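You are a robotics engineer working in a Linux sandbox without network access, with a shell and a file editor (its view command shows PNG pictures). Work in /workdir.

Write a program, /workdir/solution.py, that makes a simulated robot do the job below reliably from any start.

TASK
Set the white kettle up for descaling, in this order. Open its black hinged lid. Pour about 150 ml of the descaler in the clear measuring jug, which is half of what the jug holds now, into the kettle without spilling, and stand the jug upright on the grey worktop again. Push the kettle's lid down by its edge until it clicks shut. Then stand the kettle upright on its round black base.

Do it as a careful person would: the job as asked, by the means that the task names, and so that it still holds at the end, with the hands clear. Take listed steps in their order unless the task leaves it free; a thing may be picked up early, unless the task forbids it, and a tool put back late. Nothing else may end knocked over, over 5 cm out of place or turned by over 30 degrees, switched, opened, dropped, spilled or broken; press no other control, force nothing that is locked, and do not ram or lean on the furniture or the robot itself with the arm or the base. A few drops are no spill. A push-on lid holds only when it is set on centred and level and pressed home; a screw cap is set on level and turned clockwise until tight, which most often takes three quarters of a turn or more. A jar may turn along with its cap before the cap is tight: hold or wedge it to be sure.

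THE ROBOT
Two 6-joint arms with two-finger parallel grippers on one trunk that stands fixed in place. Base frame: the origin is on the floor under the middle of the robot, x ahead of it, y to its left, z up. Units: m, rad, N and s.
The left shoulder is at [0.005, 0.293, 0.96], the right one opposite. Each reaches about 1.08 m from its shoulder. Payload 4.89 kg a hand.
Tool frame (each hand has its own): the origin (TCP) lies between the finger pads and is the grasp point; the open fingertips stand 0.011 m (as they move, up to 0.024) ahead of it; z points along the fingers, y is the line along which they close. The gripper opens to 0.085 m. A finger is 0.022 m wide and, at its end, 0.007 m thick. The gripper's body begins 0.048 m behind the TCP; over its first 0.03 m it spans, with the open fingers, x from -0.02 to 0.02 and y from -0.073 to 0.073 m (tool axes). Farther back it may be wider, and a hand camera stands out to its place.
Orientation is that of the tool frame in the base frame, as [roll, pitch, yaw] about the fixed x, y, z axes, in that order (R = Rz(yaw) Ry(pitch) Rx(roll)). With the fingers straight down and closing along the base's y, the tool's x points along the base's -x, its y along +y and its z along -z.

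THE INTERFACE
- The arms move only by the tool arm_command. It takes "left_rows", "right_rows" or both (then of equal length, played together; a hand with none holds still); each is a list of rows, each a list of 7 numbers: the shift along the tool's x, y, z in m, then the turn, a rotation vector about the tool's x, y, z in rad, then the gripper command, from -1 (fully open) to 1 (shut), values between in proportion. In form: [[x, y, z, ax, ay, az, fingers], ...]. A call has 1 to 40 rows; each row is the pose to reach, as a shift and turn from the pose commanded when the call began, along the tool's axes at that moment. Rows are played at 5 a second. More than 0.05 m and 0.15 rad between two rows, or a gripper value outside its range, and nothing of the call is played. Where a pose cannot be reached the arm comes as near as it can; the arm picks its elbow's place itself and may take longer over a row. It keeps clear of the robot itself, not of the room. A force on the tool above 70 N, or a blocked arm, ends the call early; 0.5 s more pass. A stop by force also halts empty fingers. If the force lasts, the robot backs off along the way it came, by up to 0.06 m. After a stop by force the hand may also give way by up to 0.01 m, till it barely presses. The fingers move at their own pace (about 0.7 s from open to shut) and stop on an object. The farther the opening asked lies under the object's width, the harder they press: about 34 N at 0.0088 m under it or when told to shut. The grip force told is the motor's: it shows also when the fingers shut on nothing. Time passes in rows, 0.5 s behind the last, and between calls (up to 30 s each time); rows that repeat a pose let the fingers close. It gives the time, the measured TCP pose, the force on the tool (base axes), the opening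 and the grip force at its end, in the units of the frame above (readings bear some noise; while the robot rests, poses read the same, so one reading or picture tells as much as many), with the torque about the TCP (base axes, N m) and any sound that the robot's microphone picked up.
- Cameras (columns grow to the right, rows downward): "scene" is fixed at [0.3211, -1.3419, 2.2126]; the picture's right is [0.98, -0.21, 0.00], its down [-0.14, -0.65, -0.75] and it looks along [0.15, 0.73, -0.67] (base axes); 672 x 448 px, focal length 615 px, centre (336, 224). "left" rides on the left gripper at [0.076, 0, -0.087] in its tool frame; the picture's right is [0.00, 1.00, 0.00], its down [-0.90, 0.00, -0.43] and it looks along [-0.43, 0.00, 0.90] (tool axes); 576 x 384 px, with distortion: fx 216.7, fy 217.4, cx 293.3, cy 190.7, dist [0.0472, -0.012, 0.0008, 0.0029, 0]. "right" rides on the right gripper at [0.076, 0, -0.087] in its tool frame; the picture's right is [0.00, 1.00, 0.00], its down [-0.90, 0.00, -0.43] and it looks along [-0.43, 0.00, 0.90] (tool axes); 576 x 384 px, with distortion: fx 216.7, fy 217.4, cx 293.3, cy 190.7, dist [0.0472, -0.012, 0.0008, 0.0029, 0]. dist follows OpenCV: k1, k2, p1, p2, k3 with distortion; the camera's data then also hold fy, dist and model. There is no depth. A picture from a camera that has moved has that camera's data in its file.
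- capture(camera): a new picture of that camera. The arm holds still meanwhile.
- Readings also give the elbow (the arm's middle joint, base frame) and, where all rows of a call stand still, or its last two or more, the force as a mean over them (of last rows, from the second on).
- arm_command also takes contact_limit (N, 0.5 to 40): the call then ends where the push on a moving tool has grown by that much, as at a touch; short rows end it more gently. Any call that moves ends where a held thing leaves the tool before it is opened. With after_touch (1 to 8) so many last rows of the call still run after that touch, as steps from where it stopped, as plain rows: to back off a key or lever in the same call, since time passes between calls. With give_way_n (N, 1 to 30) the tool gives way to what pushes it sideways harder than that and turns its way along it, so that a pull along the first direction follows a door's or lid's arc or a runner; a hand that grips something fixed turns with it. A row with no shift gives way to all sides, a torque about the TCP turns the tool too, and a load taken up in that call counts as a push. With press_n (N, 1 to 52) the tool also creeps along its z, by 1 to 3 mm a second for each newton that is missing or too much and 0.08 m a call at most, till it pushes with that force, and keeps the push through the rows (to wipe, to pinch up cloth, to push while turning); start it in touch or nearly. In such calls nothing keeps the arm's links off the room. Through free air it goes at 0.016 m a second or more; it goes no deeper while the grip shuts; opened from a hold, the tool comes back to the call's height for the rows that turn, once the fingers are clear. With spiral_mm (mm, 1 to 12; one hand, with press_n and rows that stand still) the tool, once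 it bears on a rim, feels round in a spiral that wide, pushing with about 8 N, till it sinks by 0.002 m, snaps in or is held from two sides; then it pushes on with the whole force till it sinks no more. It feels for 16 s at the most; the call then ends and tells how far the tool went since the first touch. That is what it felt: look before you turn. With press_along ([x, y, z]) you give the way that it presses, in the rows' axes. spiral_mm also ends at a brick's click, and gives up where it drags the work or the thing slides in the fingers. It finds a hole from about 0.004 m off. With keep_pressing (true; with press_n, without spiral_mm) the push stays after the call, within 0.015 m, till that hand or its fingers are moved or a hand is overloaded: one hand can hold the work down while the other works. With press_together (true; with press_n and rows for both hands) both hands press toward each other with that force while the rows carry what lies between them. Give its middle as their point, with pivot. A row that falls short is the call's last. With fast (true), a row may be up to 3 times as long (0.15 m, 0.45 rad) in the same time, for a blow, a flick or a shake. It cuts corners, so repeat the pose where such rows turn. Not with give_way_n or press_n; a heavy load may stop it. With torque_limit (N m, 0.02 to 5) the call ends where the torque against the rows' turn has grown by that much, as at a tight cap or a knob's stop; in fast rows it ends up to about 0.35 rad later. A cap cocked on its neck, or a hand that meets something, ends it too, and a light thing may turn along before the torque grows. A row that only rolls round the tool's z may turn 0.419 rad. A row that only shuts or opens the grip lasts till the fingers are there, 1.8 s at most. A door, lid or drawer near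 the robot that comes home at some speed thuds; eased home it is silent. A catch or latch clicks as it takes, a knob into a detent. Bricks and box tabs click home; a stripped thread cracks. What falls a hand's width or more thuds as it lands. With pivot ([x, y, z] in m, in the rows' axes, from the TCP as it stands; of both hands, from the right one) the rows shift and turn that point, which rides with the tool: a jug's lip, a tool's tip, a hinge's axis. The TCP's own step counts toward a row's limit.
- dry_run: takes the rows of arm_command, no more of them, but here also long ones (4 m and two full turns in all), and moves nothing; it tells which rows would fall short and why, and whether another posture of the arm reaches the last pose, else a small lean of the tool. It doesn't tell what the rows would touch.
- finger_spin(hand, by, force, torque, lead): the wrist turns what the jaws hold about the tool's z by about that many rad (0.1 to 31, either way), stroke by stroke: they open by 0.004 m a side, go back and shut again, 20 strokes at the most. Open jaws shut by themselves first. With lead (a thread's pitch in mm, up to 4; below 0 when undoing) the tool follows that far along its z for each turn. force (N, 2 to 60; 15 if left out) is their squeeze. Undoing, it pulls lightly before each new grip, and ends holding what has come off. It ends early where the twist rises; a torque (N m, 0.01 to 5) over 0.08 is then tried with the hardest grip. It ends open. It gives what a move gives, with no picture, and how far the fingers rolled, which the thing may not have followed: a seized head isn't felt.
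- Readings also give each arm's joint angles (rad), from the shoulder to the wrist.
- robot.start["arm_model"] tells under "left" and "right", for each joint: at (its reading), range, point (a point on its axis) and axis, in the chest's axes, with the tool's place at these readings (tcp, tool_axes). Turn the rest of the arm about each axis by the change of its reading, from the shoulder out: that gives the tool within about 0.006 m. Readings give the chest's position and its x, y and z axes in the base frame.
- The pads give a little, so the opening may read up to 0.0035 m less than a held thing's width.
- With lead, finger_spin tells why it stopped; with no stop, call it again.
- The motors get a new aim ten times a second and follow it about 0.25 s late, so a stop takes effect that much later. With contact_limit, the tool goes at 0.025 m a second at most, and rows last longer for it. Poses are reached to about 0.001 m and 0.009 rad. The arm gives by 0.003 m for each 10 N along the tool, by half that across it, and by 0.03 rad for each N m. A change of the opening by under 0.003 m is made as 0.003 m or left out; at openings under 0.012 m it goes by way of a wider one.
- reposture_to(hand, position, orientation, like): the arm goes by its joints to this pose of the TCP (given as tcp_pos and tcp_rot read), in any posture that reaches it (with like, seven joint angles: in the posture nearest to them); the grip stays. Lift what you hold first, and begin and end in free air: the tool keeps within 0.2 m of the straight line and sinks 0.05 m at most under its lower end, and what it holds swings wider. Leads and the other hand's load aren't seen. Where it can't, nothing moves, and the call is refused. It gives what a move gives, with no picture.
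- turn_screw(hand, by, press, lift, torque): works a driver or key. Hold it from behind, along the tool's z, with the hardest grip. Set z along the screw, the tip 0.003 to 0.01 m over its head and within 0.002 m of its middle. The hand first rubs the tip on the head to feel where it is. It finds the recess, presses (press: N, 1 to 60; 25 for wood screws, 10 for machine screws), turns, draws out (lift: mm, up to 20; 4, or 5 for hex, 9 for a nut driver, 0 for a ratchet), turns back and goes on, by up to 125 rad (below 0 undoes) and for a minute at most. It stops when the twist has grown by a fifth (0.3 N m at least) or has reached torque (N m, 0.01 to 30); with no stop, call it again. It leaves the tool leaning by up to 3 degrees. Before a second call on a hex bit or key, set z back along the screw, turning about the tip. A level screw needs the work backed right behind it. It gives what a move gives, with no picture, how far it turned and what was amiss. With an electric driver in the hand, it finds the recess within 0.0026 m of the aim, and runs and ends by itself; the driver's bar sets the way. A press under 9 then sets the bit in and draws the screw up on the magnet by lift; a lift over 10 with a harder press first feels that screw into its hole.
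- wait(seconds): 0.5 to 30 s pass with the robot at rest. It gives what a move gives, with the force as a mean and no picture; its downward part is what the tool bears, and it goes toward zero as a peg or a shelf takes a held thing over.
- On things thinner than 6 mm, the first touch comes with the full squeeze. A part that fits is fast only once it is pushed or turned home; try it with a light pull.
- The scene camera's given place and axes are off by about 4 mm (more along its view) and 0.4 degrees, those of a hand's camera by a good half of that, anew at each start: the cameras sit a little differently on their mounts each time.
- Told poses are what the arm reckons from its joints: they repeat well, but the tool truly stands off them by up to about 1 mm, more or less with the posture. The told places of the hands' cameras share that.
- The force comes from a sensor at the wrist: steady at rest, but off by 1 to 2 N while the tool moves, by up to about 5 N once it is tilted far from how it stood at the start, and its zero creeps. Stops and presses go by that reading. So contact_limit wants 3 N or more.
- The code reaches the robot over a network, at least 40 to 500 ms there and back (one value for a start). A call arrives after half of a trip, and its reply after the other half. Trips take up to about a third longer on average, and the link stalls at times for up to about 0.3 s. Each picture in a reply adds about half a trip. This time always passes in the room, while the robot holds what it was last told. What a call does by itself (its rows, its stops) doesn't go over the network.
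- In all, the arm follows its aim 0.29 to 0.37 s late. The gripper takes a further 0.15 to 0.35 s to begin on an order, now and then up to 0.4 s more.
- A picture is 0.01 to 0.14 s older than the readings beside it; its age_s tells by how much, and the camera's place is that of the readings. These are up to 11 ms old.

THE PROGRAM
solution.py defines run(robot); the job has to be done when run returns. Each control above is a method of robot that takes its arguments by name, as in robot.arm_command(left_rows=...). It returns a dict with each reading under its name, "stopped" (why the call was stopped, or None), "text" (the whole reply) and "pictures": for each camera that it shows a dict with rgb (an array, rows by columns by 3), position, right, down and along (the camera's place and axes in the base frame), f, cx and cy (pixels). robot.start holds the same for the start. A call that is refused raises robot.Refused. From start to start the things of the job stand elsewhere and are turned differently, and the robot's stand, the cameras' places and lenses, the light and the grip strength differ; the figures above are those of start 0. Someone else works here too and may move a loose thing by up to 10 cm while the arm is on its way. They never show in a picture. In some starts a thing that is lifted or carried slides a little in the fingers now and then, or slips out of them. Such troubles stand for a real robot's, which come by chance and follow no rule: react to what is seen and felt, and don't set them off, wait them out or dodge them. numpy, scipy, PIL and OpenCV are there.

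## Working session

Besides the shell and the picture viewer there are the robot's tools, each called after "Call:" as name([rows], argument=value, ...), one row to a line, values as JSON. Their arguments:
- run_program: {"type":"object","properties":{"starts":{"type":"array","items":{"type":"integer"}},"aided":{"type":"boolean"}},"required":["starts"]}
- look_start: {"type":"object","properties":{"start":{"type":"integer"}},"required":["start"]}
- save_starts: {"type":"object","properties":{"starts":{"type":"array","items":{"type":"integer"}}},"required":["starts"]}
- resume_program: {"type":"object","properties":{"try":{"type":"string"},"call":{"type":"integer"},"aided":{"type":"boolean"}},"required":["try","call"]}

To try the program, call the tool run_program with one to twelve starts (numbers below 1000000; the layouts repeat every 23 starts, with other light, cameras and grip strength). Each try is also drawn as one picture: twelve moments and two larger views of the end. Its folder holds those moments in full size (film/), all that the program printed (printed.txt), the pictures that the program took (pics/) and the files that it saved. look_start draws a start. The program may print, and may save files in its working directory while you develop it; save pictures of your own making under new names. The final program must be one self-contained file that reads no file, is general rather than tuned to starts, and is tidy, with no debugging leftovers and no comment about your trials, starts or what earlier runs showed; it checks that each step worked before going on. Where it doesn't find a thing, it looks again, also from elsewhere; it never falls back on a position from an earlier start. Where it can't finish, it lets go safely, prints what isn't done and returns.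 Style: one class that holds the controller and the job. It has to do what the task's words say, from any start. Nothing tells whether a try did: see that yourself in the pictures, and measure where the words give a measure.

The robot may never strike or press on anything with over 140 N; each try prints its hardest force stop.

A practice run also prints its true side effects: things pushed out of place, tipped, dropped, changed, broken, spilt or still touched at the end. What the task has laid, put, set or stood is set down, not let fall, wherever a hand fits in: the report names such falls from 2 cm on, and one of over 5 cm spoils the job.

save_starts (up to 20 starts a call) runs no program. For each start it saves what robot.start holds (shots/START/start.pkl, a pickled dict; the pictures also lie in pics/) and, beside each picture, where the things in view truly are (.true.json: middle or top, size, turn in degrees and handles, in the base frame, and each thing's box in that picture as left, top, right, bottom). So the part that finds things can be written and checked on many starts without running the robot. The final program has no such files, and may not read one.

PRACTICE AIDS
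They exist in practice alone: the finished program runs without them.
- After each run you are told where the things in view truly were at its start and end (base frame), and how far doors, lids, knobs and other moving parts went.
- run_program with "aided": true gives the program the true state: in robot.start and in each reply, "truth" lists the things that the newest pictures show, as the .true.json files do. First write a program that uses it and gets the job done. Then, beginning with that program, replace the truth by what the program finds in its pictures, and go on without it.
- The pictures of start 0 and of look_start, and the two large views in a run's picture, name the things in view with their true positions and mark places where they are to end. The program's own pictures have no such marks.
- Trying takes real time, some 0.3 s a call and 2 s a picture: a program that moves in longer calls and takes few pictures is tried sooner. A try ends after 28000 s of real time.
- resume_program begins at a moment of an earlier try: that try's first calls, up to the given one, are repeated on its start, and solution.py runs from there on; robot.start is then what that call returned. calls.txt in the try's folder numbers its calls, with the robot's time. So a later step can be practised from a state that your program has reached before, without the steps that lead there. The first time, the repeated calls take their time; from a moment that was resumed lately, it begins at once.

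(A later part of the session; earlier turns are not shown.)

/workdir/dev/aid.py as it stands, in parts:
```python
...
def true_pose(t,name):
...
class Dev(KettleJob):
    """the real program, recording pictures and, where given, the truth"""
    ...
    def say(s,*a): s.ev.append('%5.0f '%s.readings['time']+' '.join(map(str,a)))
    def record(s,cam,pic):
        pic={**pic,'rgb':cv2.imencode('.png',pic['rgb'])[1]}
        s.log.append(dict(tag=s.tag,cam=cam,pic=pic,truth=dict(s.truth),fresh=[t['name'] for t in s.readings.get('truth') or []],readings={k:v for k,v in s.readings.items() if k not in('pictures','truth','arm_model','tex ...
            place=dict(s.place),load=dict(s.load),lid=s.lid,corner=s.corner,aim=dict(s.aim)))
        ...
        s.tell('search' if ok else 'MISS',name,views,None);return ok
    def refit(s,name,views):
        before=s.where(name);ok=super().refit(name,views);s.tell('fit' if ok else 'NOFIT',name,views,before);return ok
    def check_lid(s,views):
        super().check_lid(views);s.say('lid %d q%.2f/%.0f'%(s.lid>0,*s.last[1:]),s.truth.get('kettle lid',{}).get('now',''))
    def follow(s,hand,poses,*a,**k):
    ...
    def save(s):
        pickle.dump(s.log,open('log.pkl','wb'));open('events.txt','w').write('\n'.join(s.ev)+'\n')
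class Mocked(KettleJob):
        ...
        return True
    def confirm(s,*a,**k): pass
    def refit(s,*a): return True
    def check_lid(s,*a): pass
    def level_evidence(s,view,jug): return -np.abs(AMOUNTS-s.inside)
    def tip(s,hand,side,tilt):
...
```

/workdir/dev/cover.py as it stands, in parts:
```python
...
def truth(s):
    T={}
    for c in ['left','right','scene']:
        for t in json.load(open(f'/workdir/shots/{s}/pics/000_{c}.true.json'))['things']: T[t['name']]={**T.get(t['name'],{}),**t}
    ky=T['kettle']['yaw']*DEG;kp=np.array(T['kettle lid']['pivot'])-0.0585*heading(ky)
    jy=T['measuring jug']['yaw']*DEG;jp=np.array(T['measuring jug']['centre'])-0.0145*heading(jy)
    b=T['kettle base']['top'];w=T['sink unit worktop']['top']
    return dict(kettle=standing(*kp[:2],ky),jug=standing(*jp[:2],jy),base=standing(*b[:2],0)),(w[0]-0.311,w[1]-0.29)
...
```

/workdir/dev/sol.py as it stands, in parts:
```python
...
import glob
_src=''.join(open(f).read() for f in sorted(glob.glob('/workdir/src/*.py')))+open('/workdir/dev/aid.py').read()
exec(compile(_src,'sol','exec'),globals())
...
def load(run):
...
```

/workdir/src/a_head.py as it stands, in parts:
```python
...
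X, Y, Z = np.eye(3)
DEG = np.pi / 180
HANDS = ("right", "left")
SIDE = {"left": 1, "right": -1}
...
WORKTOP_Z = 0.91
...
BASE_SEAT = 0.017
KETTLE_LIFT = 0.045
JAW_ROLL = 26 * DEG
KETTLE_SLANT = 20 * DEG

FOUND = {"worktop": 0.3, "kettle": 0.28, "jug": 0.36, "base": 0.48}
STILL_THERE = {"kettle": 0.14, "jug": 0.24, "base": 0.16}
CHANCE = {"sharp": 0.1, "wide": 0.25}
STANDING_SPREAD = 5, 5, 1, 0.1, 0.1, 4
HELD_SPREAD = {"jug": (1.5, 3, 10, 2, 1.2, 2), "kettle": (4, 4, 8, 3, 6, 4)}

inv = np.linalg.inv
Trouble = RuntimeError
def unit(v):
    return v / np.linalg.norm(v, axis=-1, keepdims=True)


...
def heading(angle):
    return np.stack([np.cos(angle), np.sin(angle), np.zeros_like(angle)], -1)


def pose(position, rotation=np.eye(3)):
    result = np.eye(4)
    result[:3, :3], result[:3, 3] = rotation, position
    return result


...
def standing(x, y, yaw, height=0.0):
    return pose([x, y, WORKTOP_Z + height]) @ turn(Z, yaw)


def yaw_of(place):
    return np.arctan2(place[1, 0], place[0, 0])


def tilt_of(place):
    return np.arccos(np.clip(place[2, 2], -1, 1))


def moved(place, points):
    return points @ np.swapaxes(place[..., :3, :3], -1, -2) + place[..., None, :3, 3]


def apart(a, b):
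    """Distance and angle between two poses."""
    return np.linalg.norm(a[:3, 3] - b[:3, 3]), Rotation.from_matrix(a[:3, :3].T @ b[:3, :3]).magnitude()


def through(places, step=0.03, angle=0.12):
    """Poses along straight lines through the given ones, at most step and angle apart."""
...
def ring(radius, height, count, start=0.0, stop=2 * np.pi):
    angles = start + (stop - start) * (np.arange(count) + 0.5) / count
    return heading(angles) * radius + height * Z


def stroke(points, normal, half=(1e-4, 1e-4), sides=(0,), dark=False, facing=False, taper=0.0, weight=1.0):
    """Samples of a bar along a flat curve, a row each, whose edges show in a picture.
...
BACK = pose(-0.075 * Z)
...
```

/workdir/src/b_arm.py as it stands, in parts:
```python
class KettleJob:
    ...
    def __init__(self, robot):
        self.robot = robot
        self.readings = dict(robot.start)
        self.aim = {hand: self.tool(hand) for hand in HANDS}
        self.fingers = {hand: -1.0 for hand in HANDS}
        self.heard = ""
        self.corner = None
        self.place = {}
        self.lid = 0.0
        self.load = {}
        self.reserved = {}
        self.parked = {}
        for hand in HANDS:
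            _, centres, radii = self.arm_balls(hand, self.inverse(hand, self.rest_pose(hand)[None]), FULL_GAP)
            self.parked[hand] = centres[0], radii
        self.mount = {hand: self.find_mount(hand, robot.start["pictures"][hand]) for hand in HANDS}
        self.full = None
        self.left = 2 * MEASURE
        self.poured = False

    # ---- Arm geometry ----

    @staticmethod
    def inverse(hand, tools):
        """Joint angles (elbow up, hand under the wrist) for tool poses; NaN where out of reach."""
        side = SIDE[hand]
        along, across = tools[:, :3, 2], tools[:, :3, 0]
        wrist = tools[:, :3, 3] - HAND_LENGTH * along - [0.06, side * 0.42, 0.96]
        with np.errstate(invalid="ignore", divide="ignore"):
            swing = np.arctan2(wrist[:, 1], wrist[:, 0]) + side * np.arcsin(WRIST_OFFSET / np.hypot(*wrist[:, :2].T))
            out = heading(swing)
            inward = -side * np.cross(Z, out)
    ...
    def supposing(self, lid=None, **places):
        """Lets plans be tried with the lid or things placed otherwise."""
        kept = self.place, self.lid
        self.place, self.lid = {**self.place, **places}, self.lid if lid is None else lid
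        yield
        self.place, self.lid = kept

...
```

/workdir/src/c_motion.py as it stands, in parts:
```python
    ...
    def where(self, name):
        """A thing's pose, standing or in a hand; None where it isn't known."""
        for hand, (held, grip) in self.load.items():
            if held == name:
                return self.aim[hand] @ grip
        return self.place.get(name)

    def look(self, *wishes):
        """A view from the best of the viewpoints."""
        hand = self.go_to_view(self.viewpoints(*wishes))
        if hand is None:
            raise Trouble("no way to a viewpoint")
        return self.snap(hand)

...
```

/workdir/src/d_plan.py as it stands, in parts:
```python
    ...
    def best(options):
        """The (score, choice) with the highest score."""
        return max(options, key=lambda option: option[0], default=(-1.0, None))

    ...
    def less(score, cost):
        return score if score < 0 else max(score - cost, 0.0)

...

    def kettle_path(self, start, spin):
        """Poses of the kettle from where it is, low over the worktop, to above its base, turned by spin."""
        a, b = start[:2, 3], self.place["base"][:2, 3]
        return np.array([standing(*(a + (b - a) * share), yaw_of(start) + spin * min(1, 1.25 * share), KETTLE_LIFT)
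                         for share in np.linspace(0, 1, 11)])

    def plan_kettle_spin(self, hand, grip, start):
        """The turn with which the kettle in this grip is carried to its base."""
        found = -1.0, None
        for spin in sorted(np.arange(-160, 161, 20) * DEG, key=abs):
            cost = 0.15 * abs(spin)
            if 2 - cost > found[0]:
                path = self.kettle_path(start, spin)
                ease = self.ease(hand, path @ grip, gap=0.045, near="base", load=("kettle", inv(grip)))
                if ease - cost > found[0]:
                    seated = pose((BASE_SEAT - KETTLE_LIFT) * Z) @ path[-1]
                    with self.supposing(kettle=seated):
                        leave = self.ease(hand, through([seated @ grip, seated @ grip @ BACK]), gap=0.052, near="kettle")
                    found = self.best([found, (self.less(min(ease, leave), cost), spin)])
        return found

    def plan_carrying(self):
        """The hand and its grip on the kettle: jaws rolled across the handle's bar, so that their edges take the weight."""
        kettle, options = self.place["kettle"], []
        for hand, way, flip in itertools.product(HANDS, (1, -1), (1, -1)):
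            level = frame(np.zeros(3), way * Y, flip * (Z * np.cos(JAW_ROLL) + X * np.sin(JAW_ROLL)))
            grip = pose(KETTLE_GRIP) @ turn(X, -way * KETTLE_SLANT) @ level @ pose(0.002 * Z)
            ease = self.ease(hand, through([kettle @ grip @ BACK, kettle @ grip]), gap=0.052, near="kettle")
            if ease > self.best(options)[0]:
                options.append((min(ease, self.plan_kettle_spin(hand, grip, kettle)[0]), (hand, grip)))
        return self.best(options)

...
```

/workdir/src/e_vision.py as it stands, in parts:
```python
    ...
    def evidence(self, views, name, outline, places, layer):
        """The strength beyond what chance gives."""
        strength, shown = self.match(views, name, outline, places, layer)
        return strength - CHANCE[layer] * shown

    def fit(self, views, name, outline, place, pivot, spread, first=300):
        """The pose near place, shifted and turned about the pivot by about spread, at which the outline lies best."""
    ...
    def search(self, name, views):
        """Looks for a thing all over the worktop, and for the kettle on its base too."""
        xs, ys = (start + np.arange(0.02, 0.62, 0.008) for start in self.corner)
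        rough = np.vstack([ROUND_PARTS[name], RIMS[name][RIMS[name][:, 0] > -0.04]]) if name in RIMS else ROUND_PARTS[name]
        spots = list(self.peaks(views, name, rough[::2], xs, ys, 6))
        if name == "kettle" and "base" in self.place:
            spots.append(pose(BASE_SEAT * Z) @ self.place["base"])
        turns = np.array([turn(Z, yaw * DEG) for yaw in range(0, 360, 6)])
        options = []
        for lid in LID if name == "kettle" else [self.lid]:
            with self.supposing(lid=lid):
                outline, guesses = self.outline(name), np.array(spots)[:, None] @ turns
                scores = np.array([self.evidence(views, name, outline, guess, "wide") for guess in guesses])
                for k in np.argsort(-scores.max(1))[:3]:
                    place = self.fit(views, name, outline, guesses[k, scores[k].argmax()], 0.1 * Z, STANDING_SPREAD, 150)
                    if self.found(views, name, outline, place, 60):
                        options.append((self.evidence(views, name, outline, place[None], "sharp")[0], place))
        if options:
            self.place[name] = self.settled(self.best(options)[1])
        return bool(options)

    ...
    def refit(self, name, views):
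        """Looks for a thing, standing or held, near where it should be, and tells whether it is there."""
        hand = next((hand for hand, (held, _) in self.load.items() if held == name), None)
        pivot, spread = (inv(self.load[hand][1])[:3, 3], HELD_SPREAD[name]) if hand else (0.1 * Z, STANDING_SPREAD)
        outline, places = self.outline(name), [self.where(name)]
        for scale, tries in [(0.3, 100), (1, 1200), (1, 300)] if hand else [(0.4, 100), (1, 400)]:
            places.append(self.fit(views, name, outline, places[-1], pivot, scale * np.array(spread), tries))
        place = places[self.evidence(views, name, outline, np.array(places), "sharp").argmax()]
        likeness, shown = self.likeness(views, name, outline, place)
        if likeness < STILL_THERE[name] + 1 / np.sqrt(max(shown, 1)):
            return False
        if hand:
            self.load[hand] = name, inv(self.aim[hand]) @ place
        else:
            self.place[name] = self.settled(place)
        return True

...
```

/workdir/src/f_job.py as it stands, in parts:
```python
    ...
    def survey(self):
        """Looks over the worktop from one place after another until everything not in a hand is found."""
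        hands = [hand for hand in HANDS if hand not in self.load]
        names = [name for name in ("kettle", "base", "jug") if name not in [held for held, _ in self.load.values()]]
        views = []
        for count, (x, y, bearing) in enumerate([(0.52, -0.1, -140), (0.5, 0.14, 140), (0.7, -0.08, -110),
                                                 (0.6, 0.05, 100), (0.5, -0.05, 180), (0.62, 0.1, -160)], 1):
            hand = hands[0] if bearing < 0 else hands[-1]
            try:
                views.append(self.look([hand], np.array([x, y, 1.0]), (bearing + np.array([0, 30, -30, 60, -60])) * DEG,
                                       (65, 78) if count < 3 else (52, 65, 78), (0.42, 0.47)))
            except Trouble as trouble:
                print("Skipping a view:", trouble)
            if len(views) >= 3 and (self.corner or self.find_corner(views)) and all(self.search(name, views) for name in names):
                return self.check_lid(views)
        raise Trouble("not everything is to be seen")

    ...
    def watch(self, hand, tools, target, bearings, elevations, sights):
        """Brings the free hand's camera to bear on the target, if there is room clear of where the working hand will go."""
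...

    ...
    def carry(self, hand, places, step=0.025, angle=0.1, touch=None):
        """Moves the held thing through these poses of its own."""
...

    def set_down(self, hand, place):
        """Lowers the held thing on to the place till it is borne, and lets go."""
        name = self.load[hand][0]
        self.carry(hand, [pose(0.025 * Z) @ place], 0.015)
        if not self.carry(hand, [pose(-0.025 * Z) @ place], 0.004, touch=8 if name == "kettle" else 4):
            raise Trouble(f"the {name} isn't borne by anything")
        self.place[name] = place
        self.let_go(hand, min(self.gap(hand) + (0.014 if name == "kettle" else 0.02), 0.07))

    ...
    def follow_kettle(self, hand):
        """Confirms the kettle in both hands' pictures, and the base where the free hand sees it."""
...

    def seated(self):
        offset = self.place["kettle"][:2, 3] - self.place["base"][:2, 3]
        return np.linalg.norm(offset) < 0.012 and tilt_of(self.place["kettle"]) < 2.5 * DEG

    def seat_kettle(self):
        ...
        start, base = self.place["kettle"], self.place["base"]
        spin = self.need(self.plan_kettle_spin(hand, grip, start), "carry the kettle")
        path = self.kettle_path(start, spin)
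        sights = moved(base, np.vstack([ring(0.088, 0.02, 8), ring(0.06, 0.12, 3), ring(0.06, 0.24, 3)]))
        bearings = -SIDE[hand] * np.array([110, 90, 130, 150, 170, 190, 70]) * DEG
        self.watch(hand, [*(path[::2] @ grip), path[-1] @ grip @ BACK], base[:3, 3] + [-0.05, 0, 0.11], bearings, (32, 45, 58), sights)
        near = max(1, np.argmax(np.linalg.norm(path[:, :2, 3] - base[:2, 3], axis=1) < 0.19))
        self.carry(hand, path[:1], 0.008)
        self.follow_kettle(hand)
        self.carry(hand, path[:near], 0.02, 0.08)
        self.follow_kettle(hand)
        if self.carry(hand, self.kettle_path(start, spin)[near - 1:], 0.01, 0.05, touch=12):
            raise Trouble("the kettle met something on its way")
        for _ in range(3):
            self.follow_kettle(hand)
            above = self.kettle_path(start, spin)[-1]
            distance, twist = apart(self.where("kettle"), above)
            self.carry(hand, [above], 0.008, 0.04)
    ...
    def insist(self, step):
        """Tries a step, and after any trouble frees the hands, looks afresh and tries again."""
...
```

```bash
cd /workdir; python3 - <<'E'
def sub(p,a,b,cnt=1):
    s=open(p).read();assert s.count(a)>=1,(p,a);open(p,'w').write(s.replace(a,b))
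def between(p,a,b,new):
    s=open(p).read();i=s.index(a);j=s.index(b,i);open(p,'w').write(s[:i]+new+s[j:])
sub('src/a_head.py','KETTLE_LIFT = 0.045\n','KETTLE_LIFT, KETTLE_SKIM = 0.045, 0.031\nPLUG = np.array([0.611, 0.325, 1.03])\n')
sub('src/a_head.py','STANDING_SPREAD = 5, 5, 1, 0.1, 0.1, 4\n','STANDING_SPREAD = 5, 5, 1, 0.1, 0.1, 4\nPERCHED_SPREAD = 6, 6, 3, 2.5, 2.5, 4\n')
sub('src/a_head.py','"base": 0.48}','"base": 0.48, "cord": 0.26}')
sub('src/b_arm.py','        self.corner = None\n','        self.corner = None\n        self.cord = None\n')
between('src/d_plan.py','    def kettle_path(','    def plan_carrying','''    def kettle_stops(self, start, spin):
        """Poses of the kettle low over the worktop, from start to above its base, turned by spin on the way.

        Where the cord is strung across the base, the kettle skims in from its handle's side and pushes
        the cord away with its wall; there are no stops if the handle doesn't point to a fitting side.
        """
        base = self.place["base"][:3, 3]
        offset, yaw = (start[:3, 3] - base) * [1, 1, 0], yaw_of(start) + spin
        near = min(1, 0.19 / (np.linalg.norm(offset) + 1e-6))
        stops = [(offset, KETTLE_LIFT, yaw - spin), (near * offset, KETTLE_LIFT, yaw - near * spin), (0 * X, KETTLE_LIFT, yaw)]
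        if self.cord:
            along, passing = self.cord
            aside = np.cross(Z, along) * np.sign(np.cross(Z, along) @ heading(yaw))
            if aside @ heading(yaw) < 0.75 or aside @ passing > 0.015:
                return []
            gate = passing + 0.1 * aside
            stops[1:] = [(gate - 0.17 * along, KETTLE_LIFT, yaw - 0.3 * spin), (gate, KETTLE_LIFT, yaw)]
            stops += [(share * gate, KETTLE_SKIM, yaw) for share in (1, 0.6, 0.3, 0)]
        return [standing(*(base + shift)[:2], angle, height) for shift, height, angle in stops]

    def plan_kettle_spin(self, hand, grip, start):
        """The turn with which the kettle in this grip is carried to its base."""
        found = -1.0, None
        for spin in sorted(np.arange(-160, 161, 20) * DEG, key=abs):
            cost, stops = 0.15 * abs(spin), self.kettle_stops(start, spin)
            if stops and 2 - cost > found[0]:
                ease = self.ease(hand, through(stops, 0.04, 0.25) @ grip, gap=0.045, near="base", load=("kettle", inv(grip)))
                if ease - cost > found[0]:
                    seated = standing(*stops[-1][:2, 3], yaw_of(stops[-1]), BASE_SEAT)
                    with self.supposing(kettle=seated):
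                        leave = self.ease(hand, through([seated @ grip, seated @ grip @ BACK]), gap=0.052, near="kettle")
                    found = self.best([found, (self.less(min(ease, leave), cost), spin)])
        return found

''')
sub('src/e_vision.py','''                    place = self.fit(views, name, outline, guesses[k, scores[k].argmax()], 0.1 * Z, STANDING_SPREAD, 150)
''','''                    guess = guesses[k, scores[k].argmax()]
                    place = self.fit(views, name, outline, guess, 0.1 * Z, self.freedom(name, guess), 150)
''')
between('src/e_vision.py','    @staticmethod\n    def settled','    def refit','''    def find_cord(self, views):
        """Sees whether the base's cord is strung across it: then its way to the plug, and where it passes the middle."""
        base, plug = self.place["base"][:3, 3], np.append(self.corner, 0) + PLUG
        shares, options = np.linspace(0, 1, 25)[:, None], []
        for bearing, sag in itertools.product(np.arange(0, 360, 3) * DEG, (0.004, 0.01, 0.016)):
            start = base + 0.088 * heading(bearing) + 0.027 * Z
            along = unit((plug - start) * [1, 1, 0])
            normal = np.cross(Z, along)
            if along @ heading(bearing) < -0.7:
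                curve = start + (plug - 0.027 * along - start) * shares - 4 * sag * shares * (1 - shares) * Z
                outline = stroke(curve, normal, (0.003, 0.003), (1, -1), dark=True)
                score = self.evidence(views, "cord", outline, np.eye(4)[None], "wide")[0]
                options.append((score, (outline, along, normal * (normal @ (start - base)))))
        outline, along, passing = self.best(options)[1]
        place = self.fit(views, "cord", outline, np.eye(4), base + 0.07 * Z, (3, 3, 3, 1, 1, 1), 100)
        self.cord = (along, passing) if self.found(views, "cord", outline, place, 60) else None

    def by_base(self, place):
        return "base" in self.place and apart(place, self.place["base"])[0] < 0.165

    def freedom(self, name, place):
        """How far a standing thing may be off the given pose; the kettle may lean where it overlaps its base."""
        return PERCHED_SPREAD if name == "kettle" and self.by_base(place) else STANDING_SPREAD

    @staticmethod
    def settled(place):
        """The upright pose on the worktop, or on the base, that is meant by this one, unless it clearly leans."""
        middle = moved(place, 0.1 * Z[None])[0]
        height = BASE_SEAT * (place[2, 3] > WORKTOP_Z + BASE_SEAT / 2)
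        return place if tilt_of(place) > 2 * DEG else standing(*middle[:2], yaw_of(place), height)

''')
sub('src/e_vision.py','''        pivot, spread = (inv(self.load[hand][1])[:3, 3], HELD_SPREAD[name]) if hand else (0.1 * Z, STANDING_SPREAD)
        outline, places = self.outline(name), [self.where(name)]
        for scale, tries in [(0.3, 100), (1, 1200), (1, 300)] if hand else [(0.4, 100), (1, 400)]:
''','''        outline, places = self.outline(name), [self.where(name)]
        pivot, spread = (inv(self.load[hand][1])[:3, 3], HELD_SPREAD[name]) if hand else (0.1 * Z, self.freedom(name, places[0]))
        for scale, tries in (0.35, 100), (1, 1000), (0.8, 300):
''')
sub('src/f_job.py','''names = [name for name in ("kettle", "base", "jug")''','''names = [name for name in ("base", "kettle", "jug")''')
sub('src/f_job.py','''                return self.check_lid(views)
''','''                if not self.by_base(self.place["kettle"]):
                    self.find_cord(views)
                return self.check_lid(views)
''')
sub('src/f_job.py','''        self.carry(hand, [pose(0.025 * Z) @ place], 0.015)
''','''        self.carry(hand, [pose(np.clip(self.where(name)[2, 3] - place[2, 3], 0.014, 0.025) * Z) @ place], 0.015)
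''')
sub('src/f_job.py','tilt_of(self.place["kettle"]) < 2.5 * DEG','tilt_of(self.place["kettle"]) < 2 * DEG')
between('src/f_job.py','        path = self.kettle_path(start, spin)\n','        self.follow_kettle(hand)\n        if not self.seated()','''        stops = self.kettle_stops(start, spin)
        sights = moved(base, np.vstack([ring(0.088, 0.02, 8), ring(0.06, 0.12, 3), ring(0.06, 0.24, 3)]))
        bearings = -SIDE[hand] * np.array([110, 90, 130, 150, 170, 190, 70]) * DEG
        sweep = [*(through(stops, 0.07, 0.4) @ grip), stops[-1] @ grip @ BACK]
        self.watch(hand, sweep, base[:3, 3] + [-0.05, 0, 0.11], bearings, (32, 45, 58), sights)
        self.carry(hand, stops[:1], 0.008)
        for count in range(len(stops) + 2):
            self.follow_kettle(hand)
            leg = self.kettle_stops(start, spin)[min(count, len(stops) - 1):count + 2]
            distance, twist = apart(self.where("kettle"), leg[-1])
            if self.carry(hand, leg, *((0.01, 0.05, 12) if count else (0.02, 0.08))):
                raise Trouble("the kettle met something on its way")
            if len(leg) == 1 and distance < 0.006 and twist < 3 * DEG:
                break
        self.set_down(hand, standing(*leg[-1][:2, 3], yaw_of(leg[-1]), BASE_SEAT))
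''')
sub('dev/aid.py','    def confirm(s,*a,**k): pass\n','''    def confirm(s,*a,**k): pass
    def find_cord(s,views):
        u=unit((np.append(s.corner,0)+PLUG-s.place['base'][:3,3])*[1,1,0]);s.cord=(u,0*X) if abs(s.truth['kettle base']['yaw'])<30 else None
''')
sub('dev/aid.py','    def check_lid(s,views):\n        super','''    def find_cord(s,views):
        super().find_cord(views);s.say('CORD q%.2f/%.0f'%s.last[1:],s.cord and np.round(s.cord,3).tolist())
    def check_lid(s,views):
        super''')
E
cat > dev/x4.py <<'E'
def run(robot):
    s=Dev(robot)
    for c,p in robot.start['pictures'].items(): s.tag='start';s.record(c,p)
    try:
        s.insist(s.seat_kettle);b=s.place['base'][:3,3]
        for bs in(110,150),(-110,-150): s.look(list(HANDS),b+0.04*Z,np.array(bs)*DEG,(35,45),(0.25,0.3))
        t=s.truth['kettle base'];K=true_pose(s.truth,'kettle');print('base',t.get('top') or t['centre'],t['yaw'],'kettle',K[:3,3].round(3),'tilt %.1f'%(tilt_of(K)/DEG))
    finally: s.save()
E
dev/mk.sh aid; dev/mockall.sh | grep -v "^[0-9]*: \(slide4 \)\?W P W Done";dev/mk.sh aid x4
```

```text
3: slide4 routeX1.2 W P W Done.   sim 211 calls 82 cpu 4.6 
7: slide4 slide1 W P slide1 W Done.   sim 259 calls 100 cpu 14.1 
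10: slide4 routeX2.0 W P W Done.   sim 224 calls 84 cpu 14.9 
13: slide4 slide1 W P slide1 W Done.   sim 258 calls 104 cpu 26.2 
14: slide4 route1.2 W P W Done.   sim 217 calls 83 cpu 5.5 
16: slide4 W P Trouble at 164 s: no way to carry the kettle. Trouble at 179 s: no way to carry the kettle. Trouble at 194 s: no way to carry the kettle. Trouble at 210 s: no way to carry the kettle. Trouble at 225 s: no way to carry the kettle. Not done: standing the kettle on its base.   sim 229 calls 88 cpu 50.9 
19: slide4 routeX1.9 routeX1.9 W P W Done.   sim 200 calls 82 cpu 10.1 
```

Call:
run_program(starts=[16,13], aided=true)

```text
start 16: the program ran to its end; ended at 165 s after 45 calls; force stops 0; side effects: none; picture: runs/027_start16/film.png
truly, at the start (base frame, m): kettle lid middle [0.535, -0.199, 1.109], turned to -0.0 degrees (shut 0.0, open 82.0); measuring jug middle [0.525, 0.055, 0.982], turned -86.0 degrees; kettle middle [0.532, -0.171, 1.008], turned 97.0 degrees; sink unit worktop top [0.699, -0.075, 0.91], turned -90.0 degrees; kettle base top [0.876, -0.101, 0.927], turned -2.0 degrees
truly, at the end (base frame, m): kettle lid middle [0.535, -0.199, 1.109], turned to -0.0 degrees (shut 0.0, open 82.0); measuring jug middle [0.525, 0.055, 0.982], turned -86.0 degrees; kettle middle [0.532, -0.171, 1.008], turned 97.0 degrees; sink unit worktop top [0.699, -0.075, 0.91], turned -90.0 degrees; kettle base top [0.876, -0.101, 0.927], turned -2.0 degrees; kettle base cord middle [0.885, -0.094, 0.975]; kettle base middle [0.876, -0.101, 0.921], turned 88.0 degrees; kettle plug middle [0.999, -0.04, 1.08], turned -90.0 degrees; kettle switch middle [0.624, -0.135, 0.932], turned to -0.0 degrees (shut 0.0, open 14.0); top left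 spares cabinet drawer middle [0.925, -0.554, 0.941], slid to 0.0 (shut 0.0, open 0.117); crumpled cloth middle [0.773, 0.121, 0.942], turned -150.0 degrees; middle left spares cabinet drawer middle [0.925, -0.554, 0.873], slid to 0.0 (shut 0.0, open 0.117); washing-up liquid middle [0.941, 0.165, 1.022], turned -80.0 degrees; top sink unit drawer middle [0.636, -0.095, 0.779], slid to 0.0 (shut 0.0, open 0.475); bottom left spares cabinet drawer middle [0.925, -0.554, 0.806], slid to 0.0 (shut 0.0, open 0.117)
truly, parts that move: kettle lid turns from 0 (shut) to 82 (open) degrees: -0 at the start, -0 to -0 on the way, -0 at the end; kettle switch turns from 0 (shut) to 14 (open) degrees: -0 at the start, -0 to -0 on the way, -0 at the end; top sink unit drawer slides from 0 (shut) to 475 (open) mm: 0 at the start, 0 to 0 on the way, 0 at the end; top left spares cabinet drawer slides from 0 (shut) to 117 (open) mm: 0 at the start, 0 to 0 on the way, 0 at the end; middle left spares cabinet drawer slides from 0 (shut) to 117 (open) mm: 0 at the start, 0 to 0 on the way, 0 at the end; bottom left spares cabinet drawer slides from 0 (shut) to 117 (open) mm: 0 at the start, 0 to 0 on the way, 0 at the end
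Trouble at 21 s: no way to carry the kettle.
Trouble at 52 s: no way to carry the kettle.
Trouble at 82 s: no way to carry the kettle.
Trouble at 112 s: no way to carry the kettle.
Trouble at 142 s: no way to carry the kettle.
base [0.876, -0.101, 0.921] 88.0 kettle [ 0.535 -0.199  0.91 ] tilt 0.0

start 13: the program crashed; ended at 343 s after 109 calls; force stops 1, the hardest at 81 N; side effects: kettle base was pushed out of place; kettle base cord was pushed out of place; kettle is still touched; picture: runs/027_start13/film.png
truly, at the start (base frame, m): kettle lid middle [0.436, -0.038, 1.109], turned to -0.0 degrees (shut 0.0, open 82.0); measuring jug middle [0.431, 0.192, 0.982], turned -23.0 degrees; kettle middle [0.464, -0.039, 1.008], turned -1.0 degrees; sink unit worktop top [0.649, -0.025, 0.91], turned -90.0 degrees; kettle base top [0.85, -0.078, 0.927], turned 11.0 degrees; kettle switch middle [0.487, -0.136, 0.932], turned to -0.0 degrees (shut 0.0, open 14.0)
truly, at the end (base frame, m): kettle lid middle [0.884, -0.057, 1.136], turned to -0.0 degrees (shut 0.0, open 82.0); measuring jug middle [0.431, 0.192, 0.982], turned -23.0 degrees; kettle middle [0.853, -0.077, 1.038], turned 155.0 degrees; sink unit worktop top [0.649, -0.025, 0.91], turned -90.0 degrees; kettle switch middle [0.867, -0.008, 0.935], turned to 0.0 degrees (shut 0.0, open 14.0); kettle base middle [0.872, -0.128, 0.921], turned -168.0 degrees; kettle base cord middle [0.942, -0.103, 0.978]; kettle plug middle [0.949, 0.01, 1.08], turned -89.0 degrees; crumpled cloth middle [0.723, 0.171, 0.942], turned -150.0 degrees; washing-up liquid middle [0.891, 0.215, 1.022], turned -80.0 degrees; top left spares cabinet drawer middle [0.875, -0.504, 0.941],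 slid to 0.0 (shut 0.0, open 0.117)
truly, parts that move: kettle lid turns from 0 (shut) to 82 (open) degrees: -0 at the start, -0 to -0 on the way, -0 at the end; kettle switch turns from 0 (shut) to 14 (open) degrees: -0 at the start, -0 to -0 on the way, 0 at the end; tap spout turns from 0 (shut) to 60 (open) degrees: 0 at the start, 0 to 0 on the way, 0 at the end; tap lever turns from 0 (shut) to 40 (open) degrees: -0 at the start, -0 to -0 on the way, -0 at the end; top left spares cabinet drawer slides from 0 (shut) to 117 (open) mm: 0 at the start, 0 to 0 on the way, 0 at the end
Trouble at 114 s: the base isn't where it was.
Trouble at 160 s: no way to carry the kettle.
Trouble at 191 s: no way to carry the kettle.
Trouble at 223 s: no way to carry the kettle.
Trouble at 329 s: the base isn't where it was.
Traceback (most recent call last):
  File "solution.py", line 1469, in run
    for bs in(110,150),(-110,-150): s.look(list(HANDS),b+0.04*Z,np.array(bs)*DEG,(35,45),(0.25,0.3))
                                    ~~~~~~^^^^^^^^^^^^^^^^^^^^^^^^^^^^^^^^^^^^^^^^^^^^^^^^^^^^^^^^^^
  File "solution.py", line 564, in look
    hand = self.go_to_view(self.viewpoints(*wishes))
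  File "solution.py", line 523, in go_to_view
    self.travel(hand, tool)
    ~~~~~~~~~~~^^^^^^^^^^^^
  File "solution.py", line 482, in travel
    self.follow(hand, poses, 0.049, 0.148)
    ~~~~~~~~~~~^^^^^^^^^^^^^^^^^^^^^^^^^^^
  File "solution.py", line 1401, in follow
    r=super().follow(hand,poses,*a,**k)
  File "solution.py", line 426, in follow
    raise Trouble(f"the {hand} arm didn't get there: {stopped or 'it fell short'}")
RuntimeError: the right arm didn't get there: stopped in row 8 (right hand): the force on the tool passed its limit at 81 N (the readings are from after the stop); the commanded pose is now the measured one
```

```bash
cd /workdir; ls; wc -l src/*; cat dev/mk.sh; ls runs | tail -20
```

```text
dev
pics
runs
shots
solution.py
src
start0
  195 src/a_head.py
  191 src/b_arm.py
  188 src/c_motion.py
  208 src/d_plan.py
  250 src/e_vision.py
  316 src/f_job.py
 1348 total
#!/bin/bash
# build solution.py from the parts and the named dev files
cd /workdir; cat src/*.py > solution.py; for f in "$@"; do cat dev/$f.py >> solution.py; done; python3 -c "import ast;ast.parse(open('solution.py').read())"
021_start5
021_start9
022_start5
023_start1
023_start5
024_start13
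024_start2
024_start3
024_start5
025_start13
025_start14
025_start15
025_start16
025_start17
025_start7
026_start13
026_start16
026_start7
027_start13
027_start16
```

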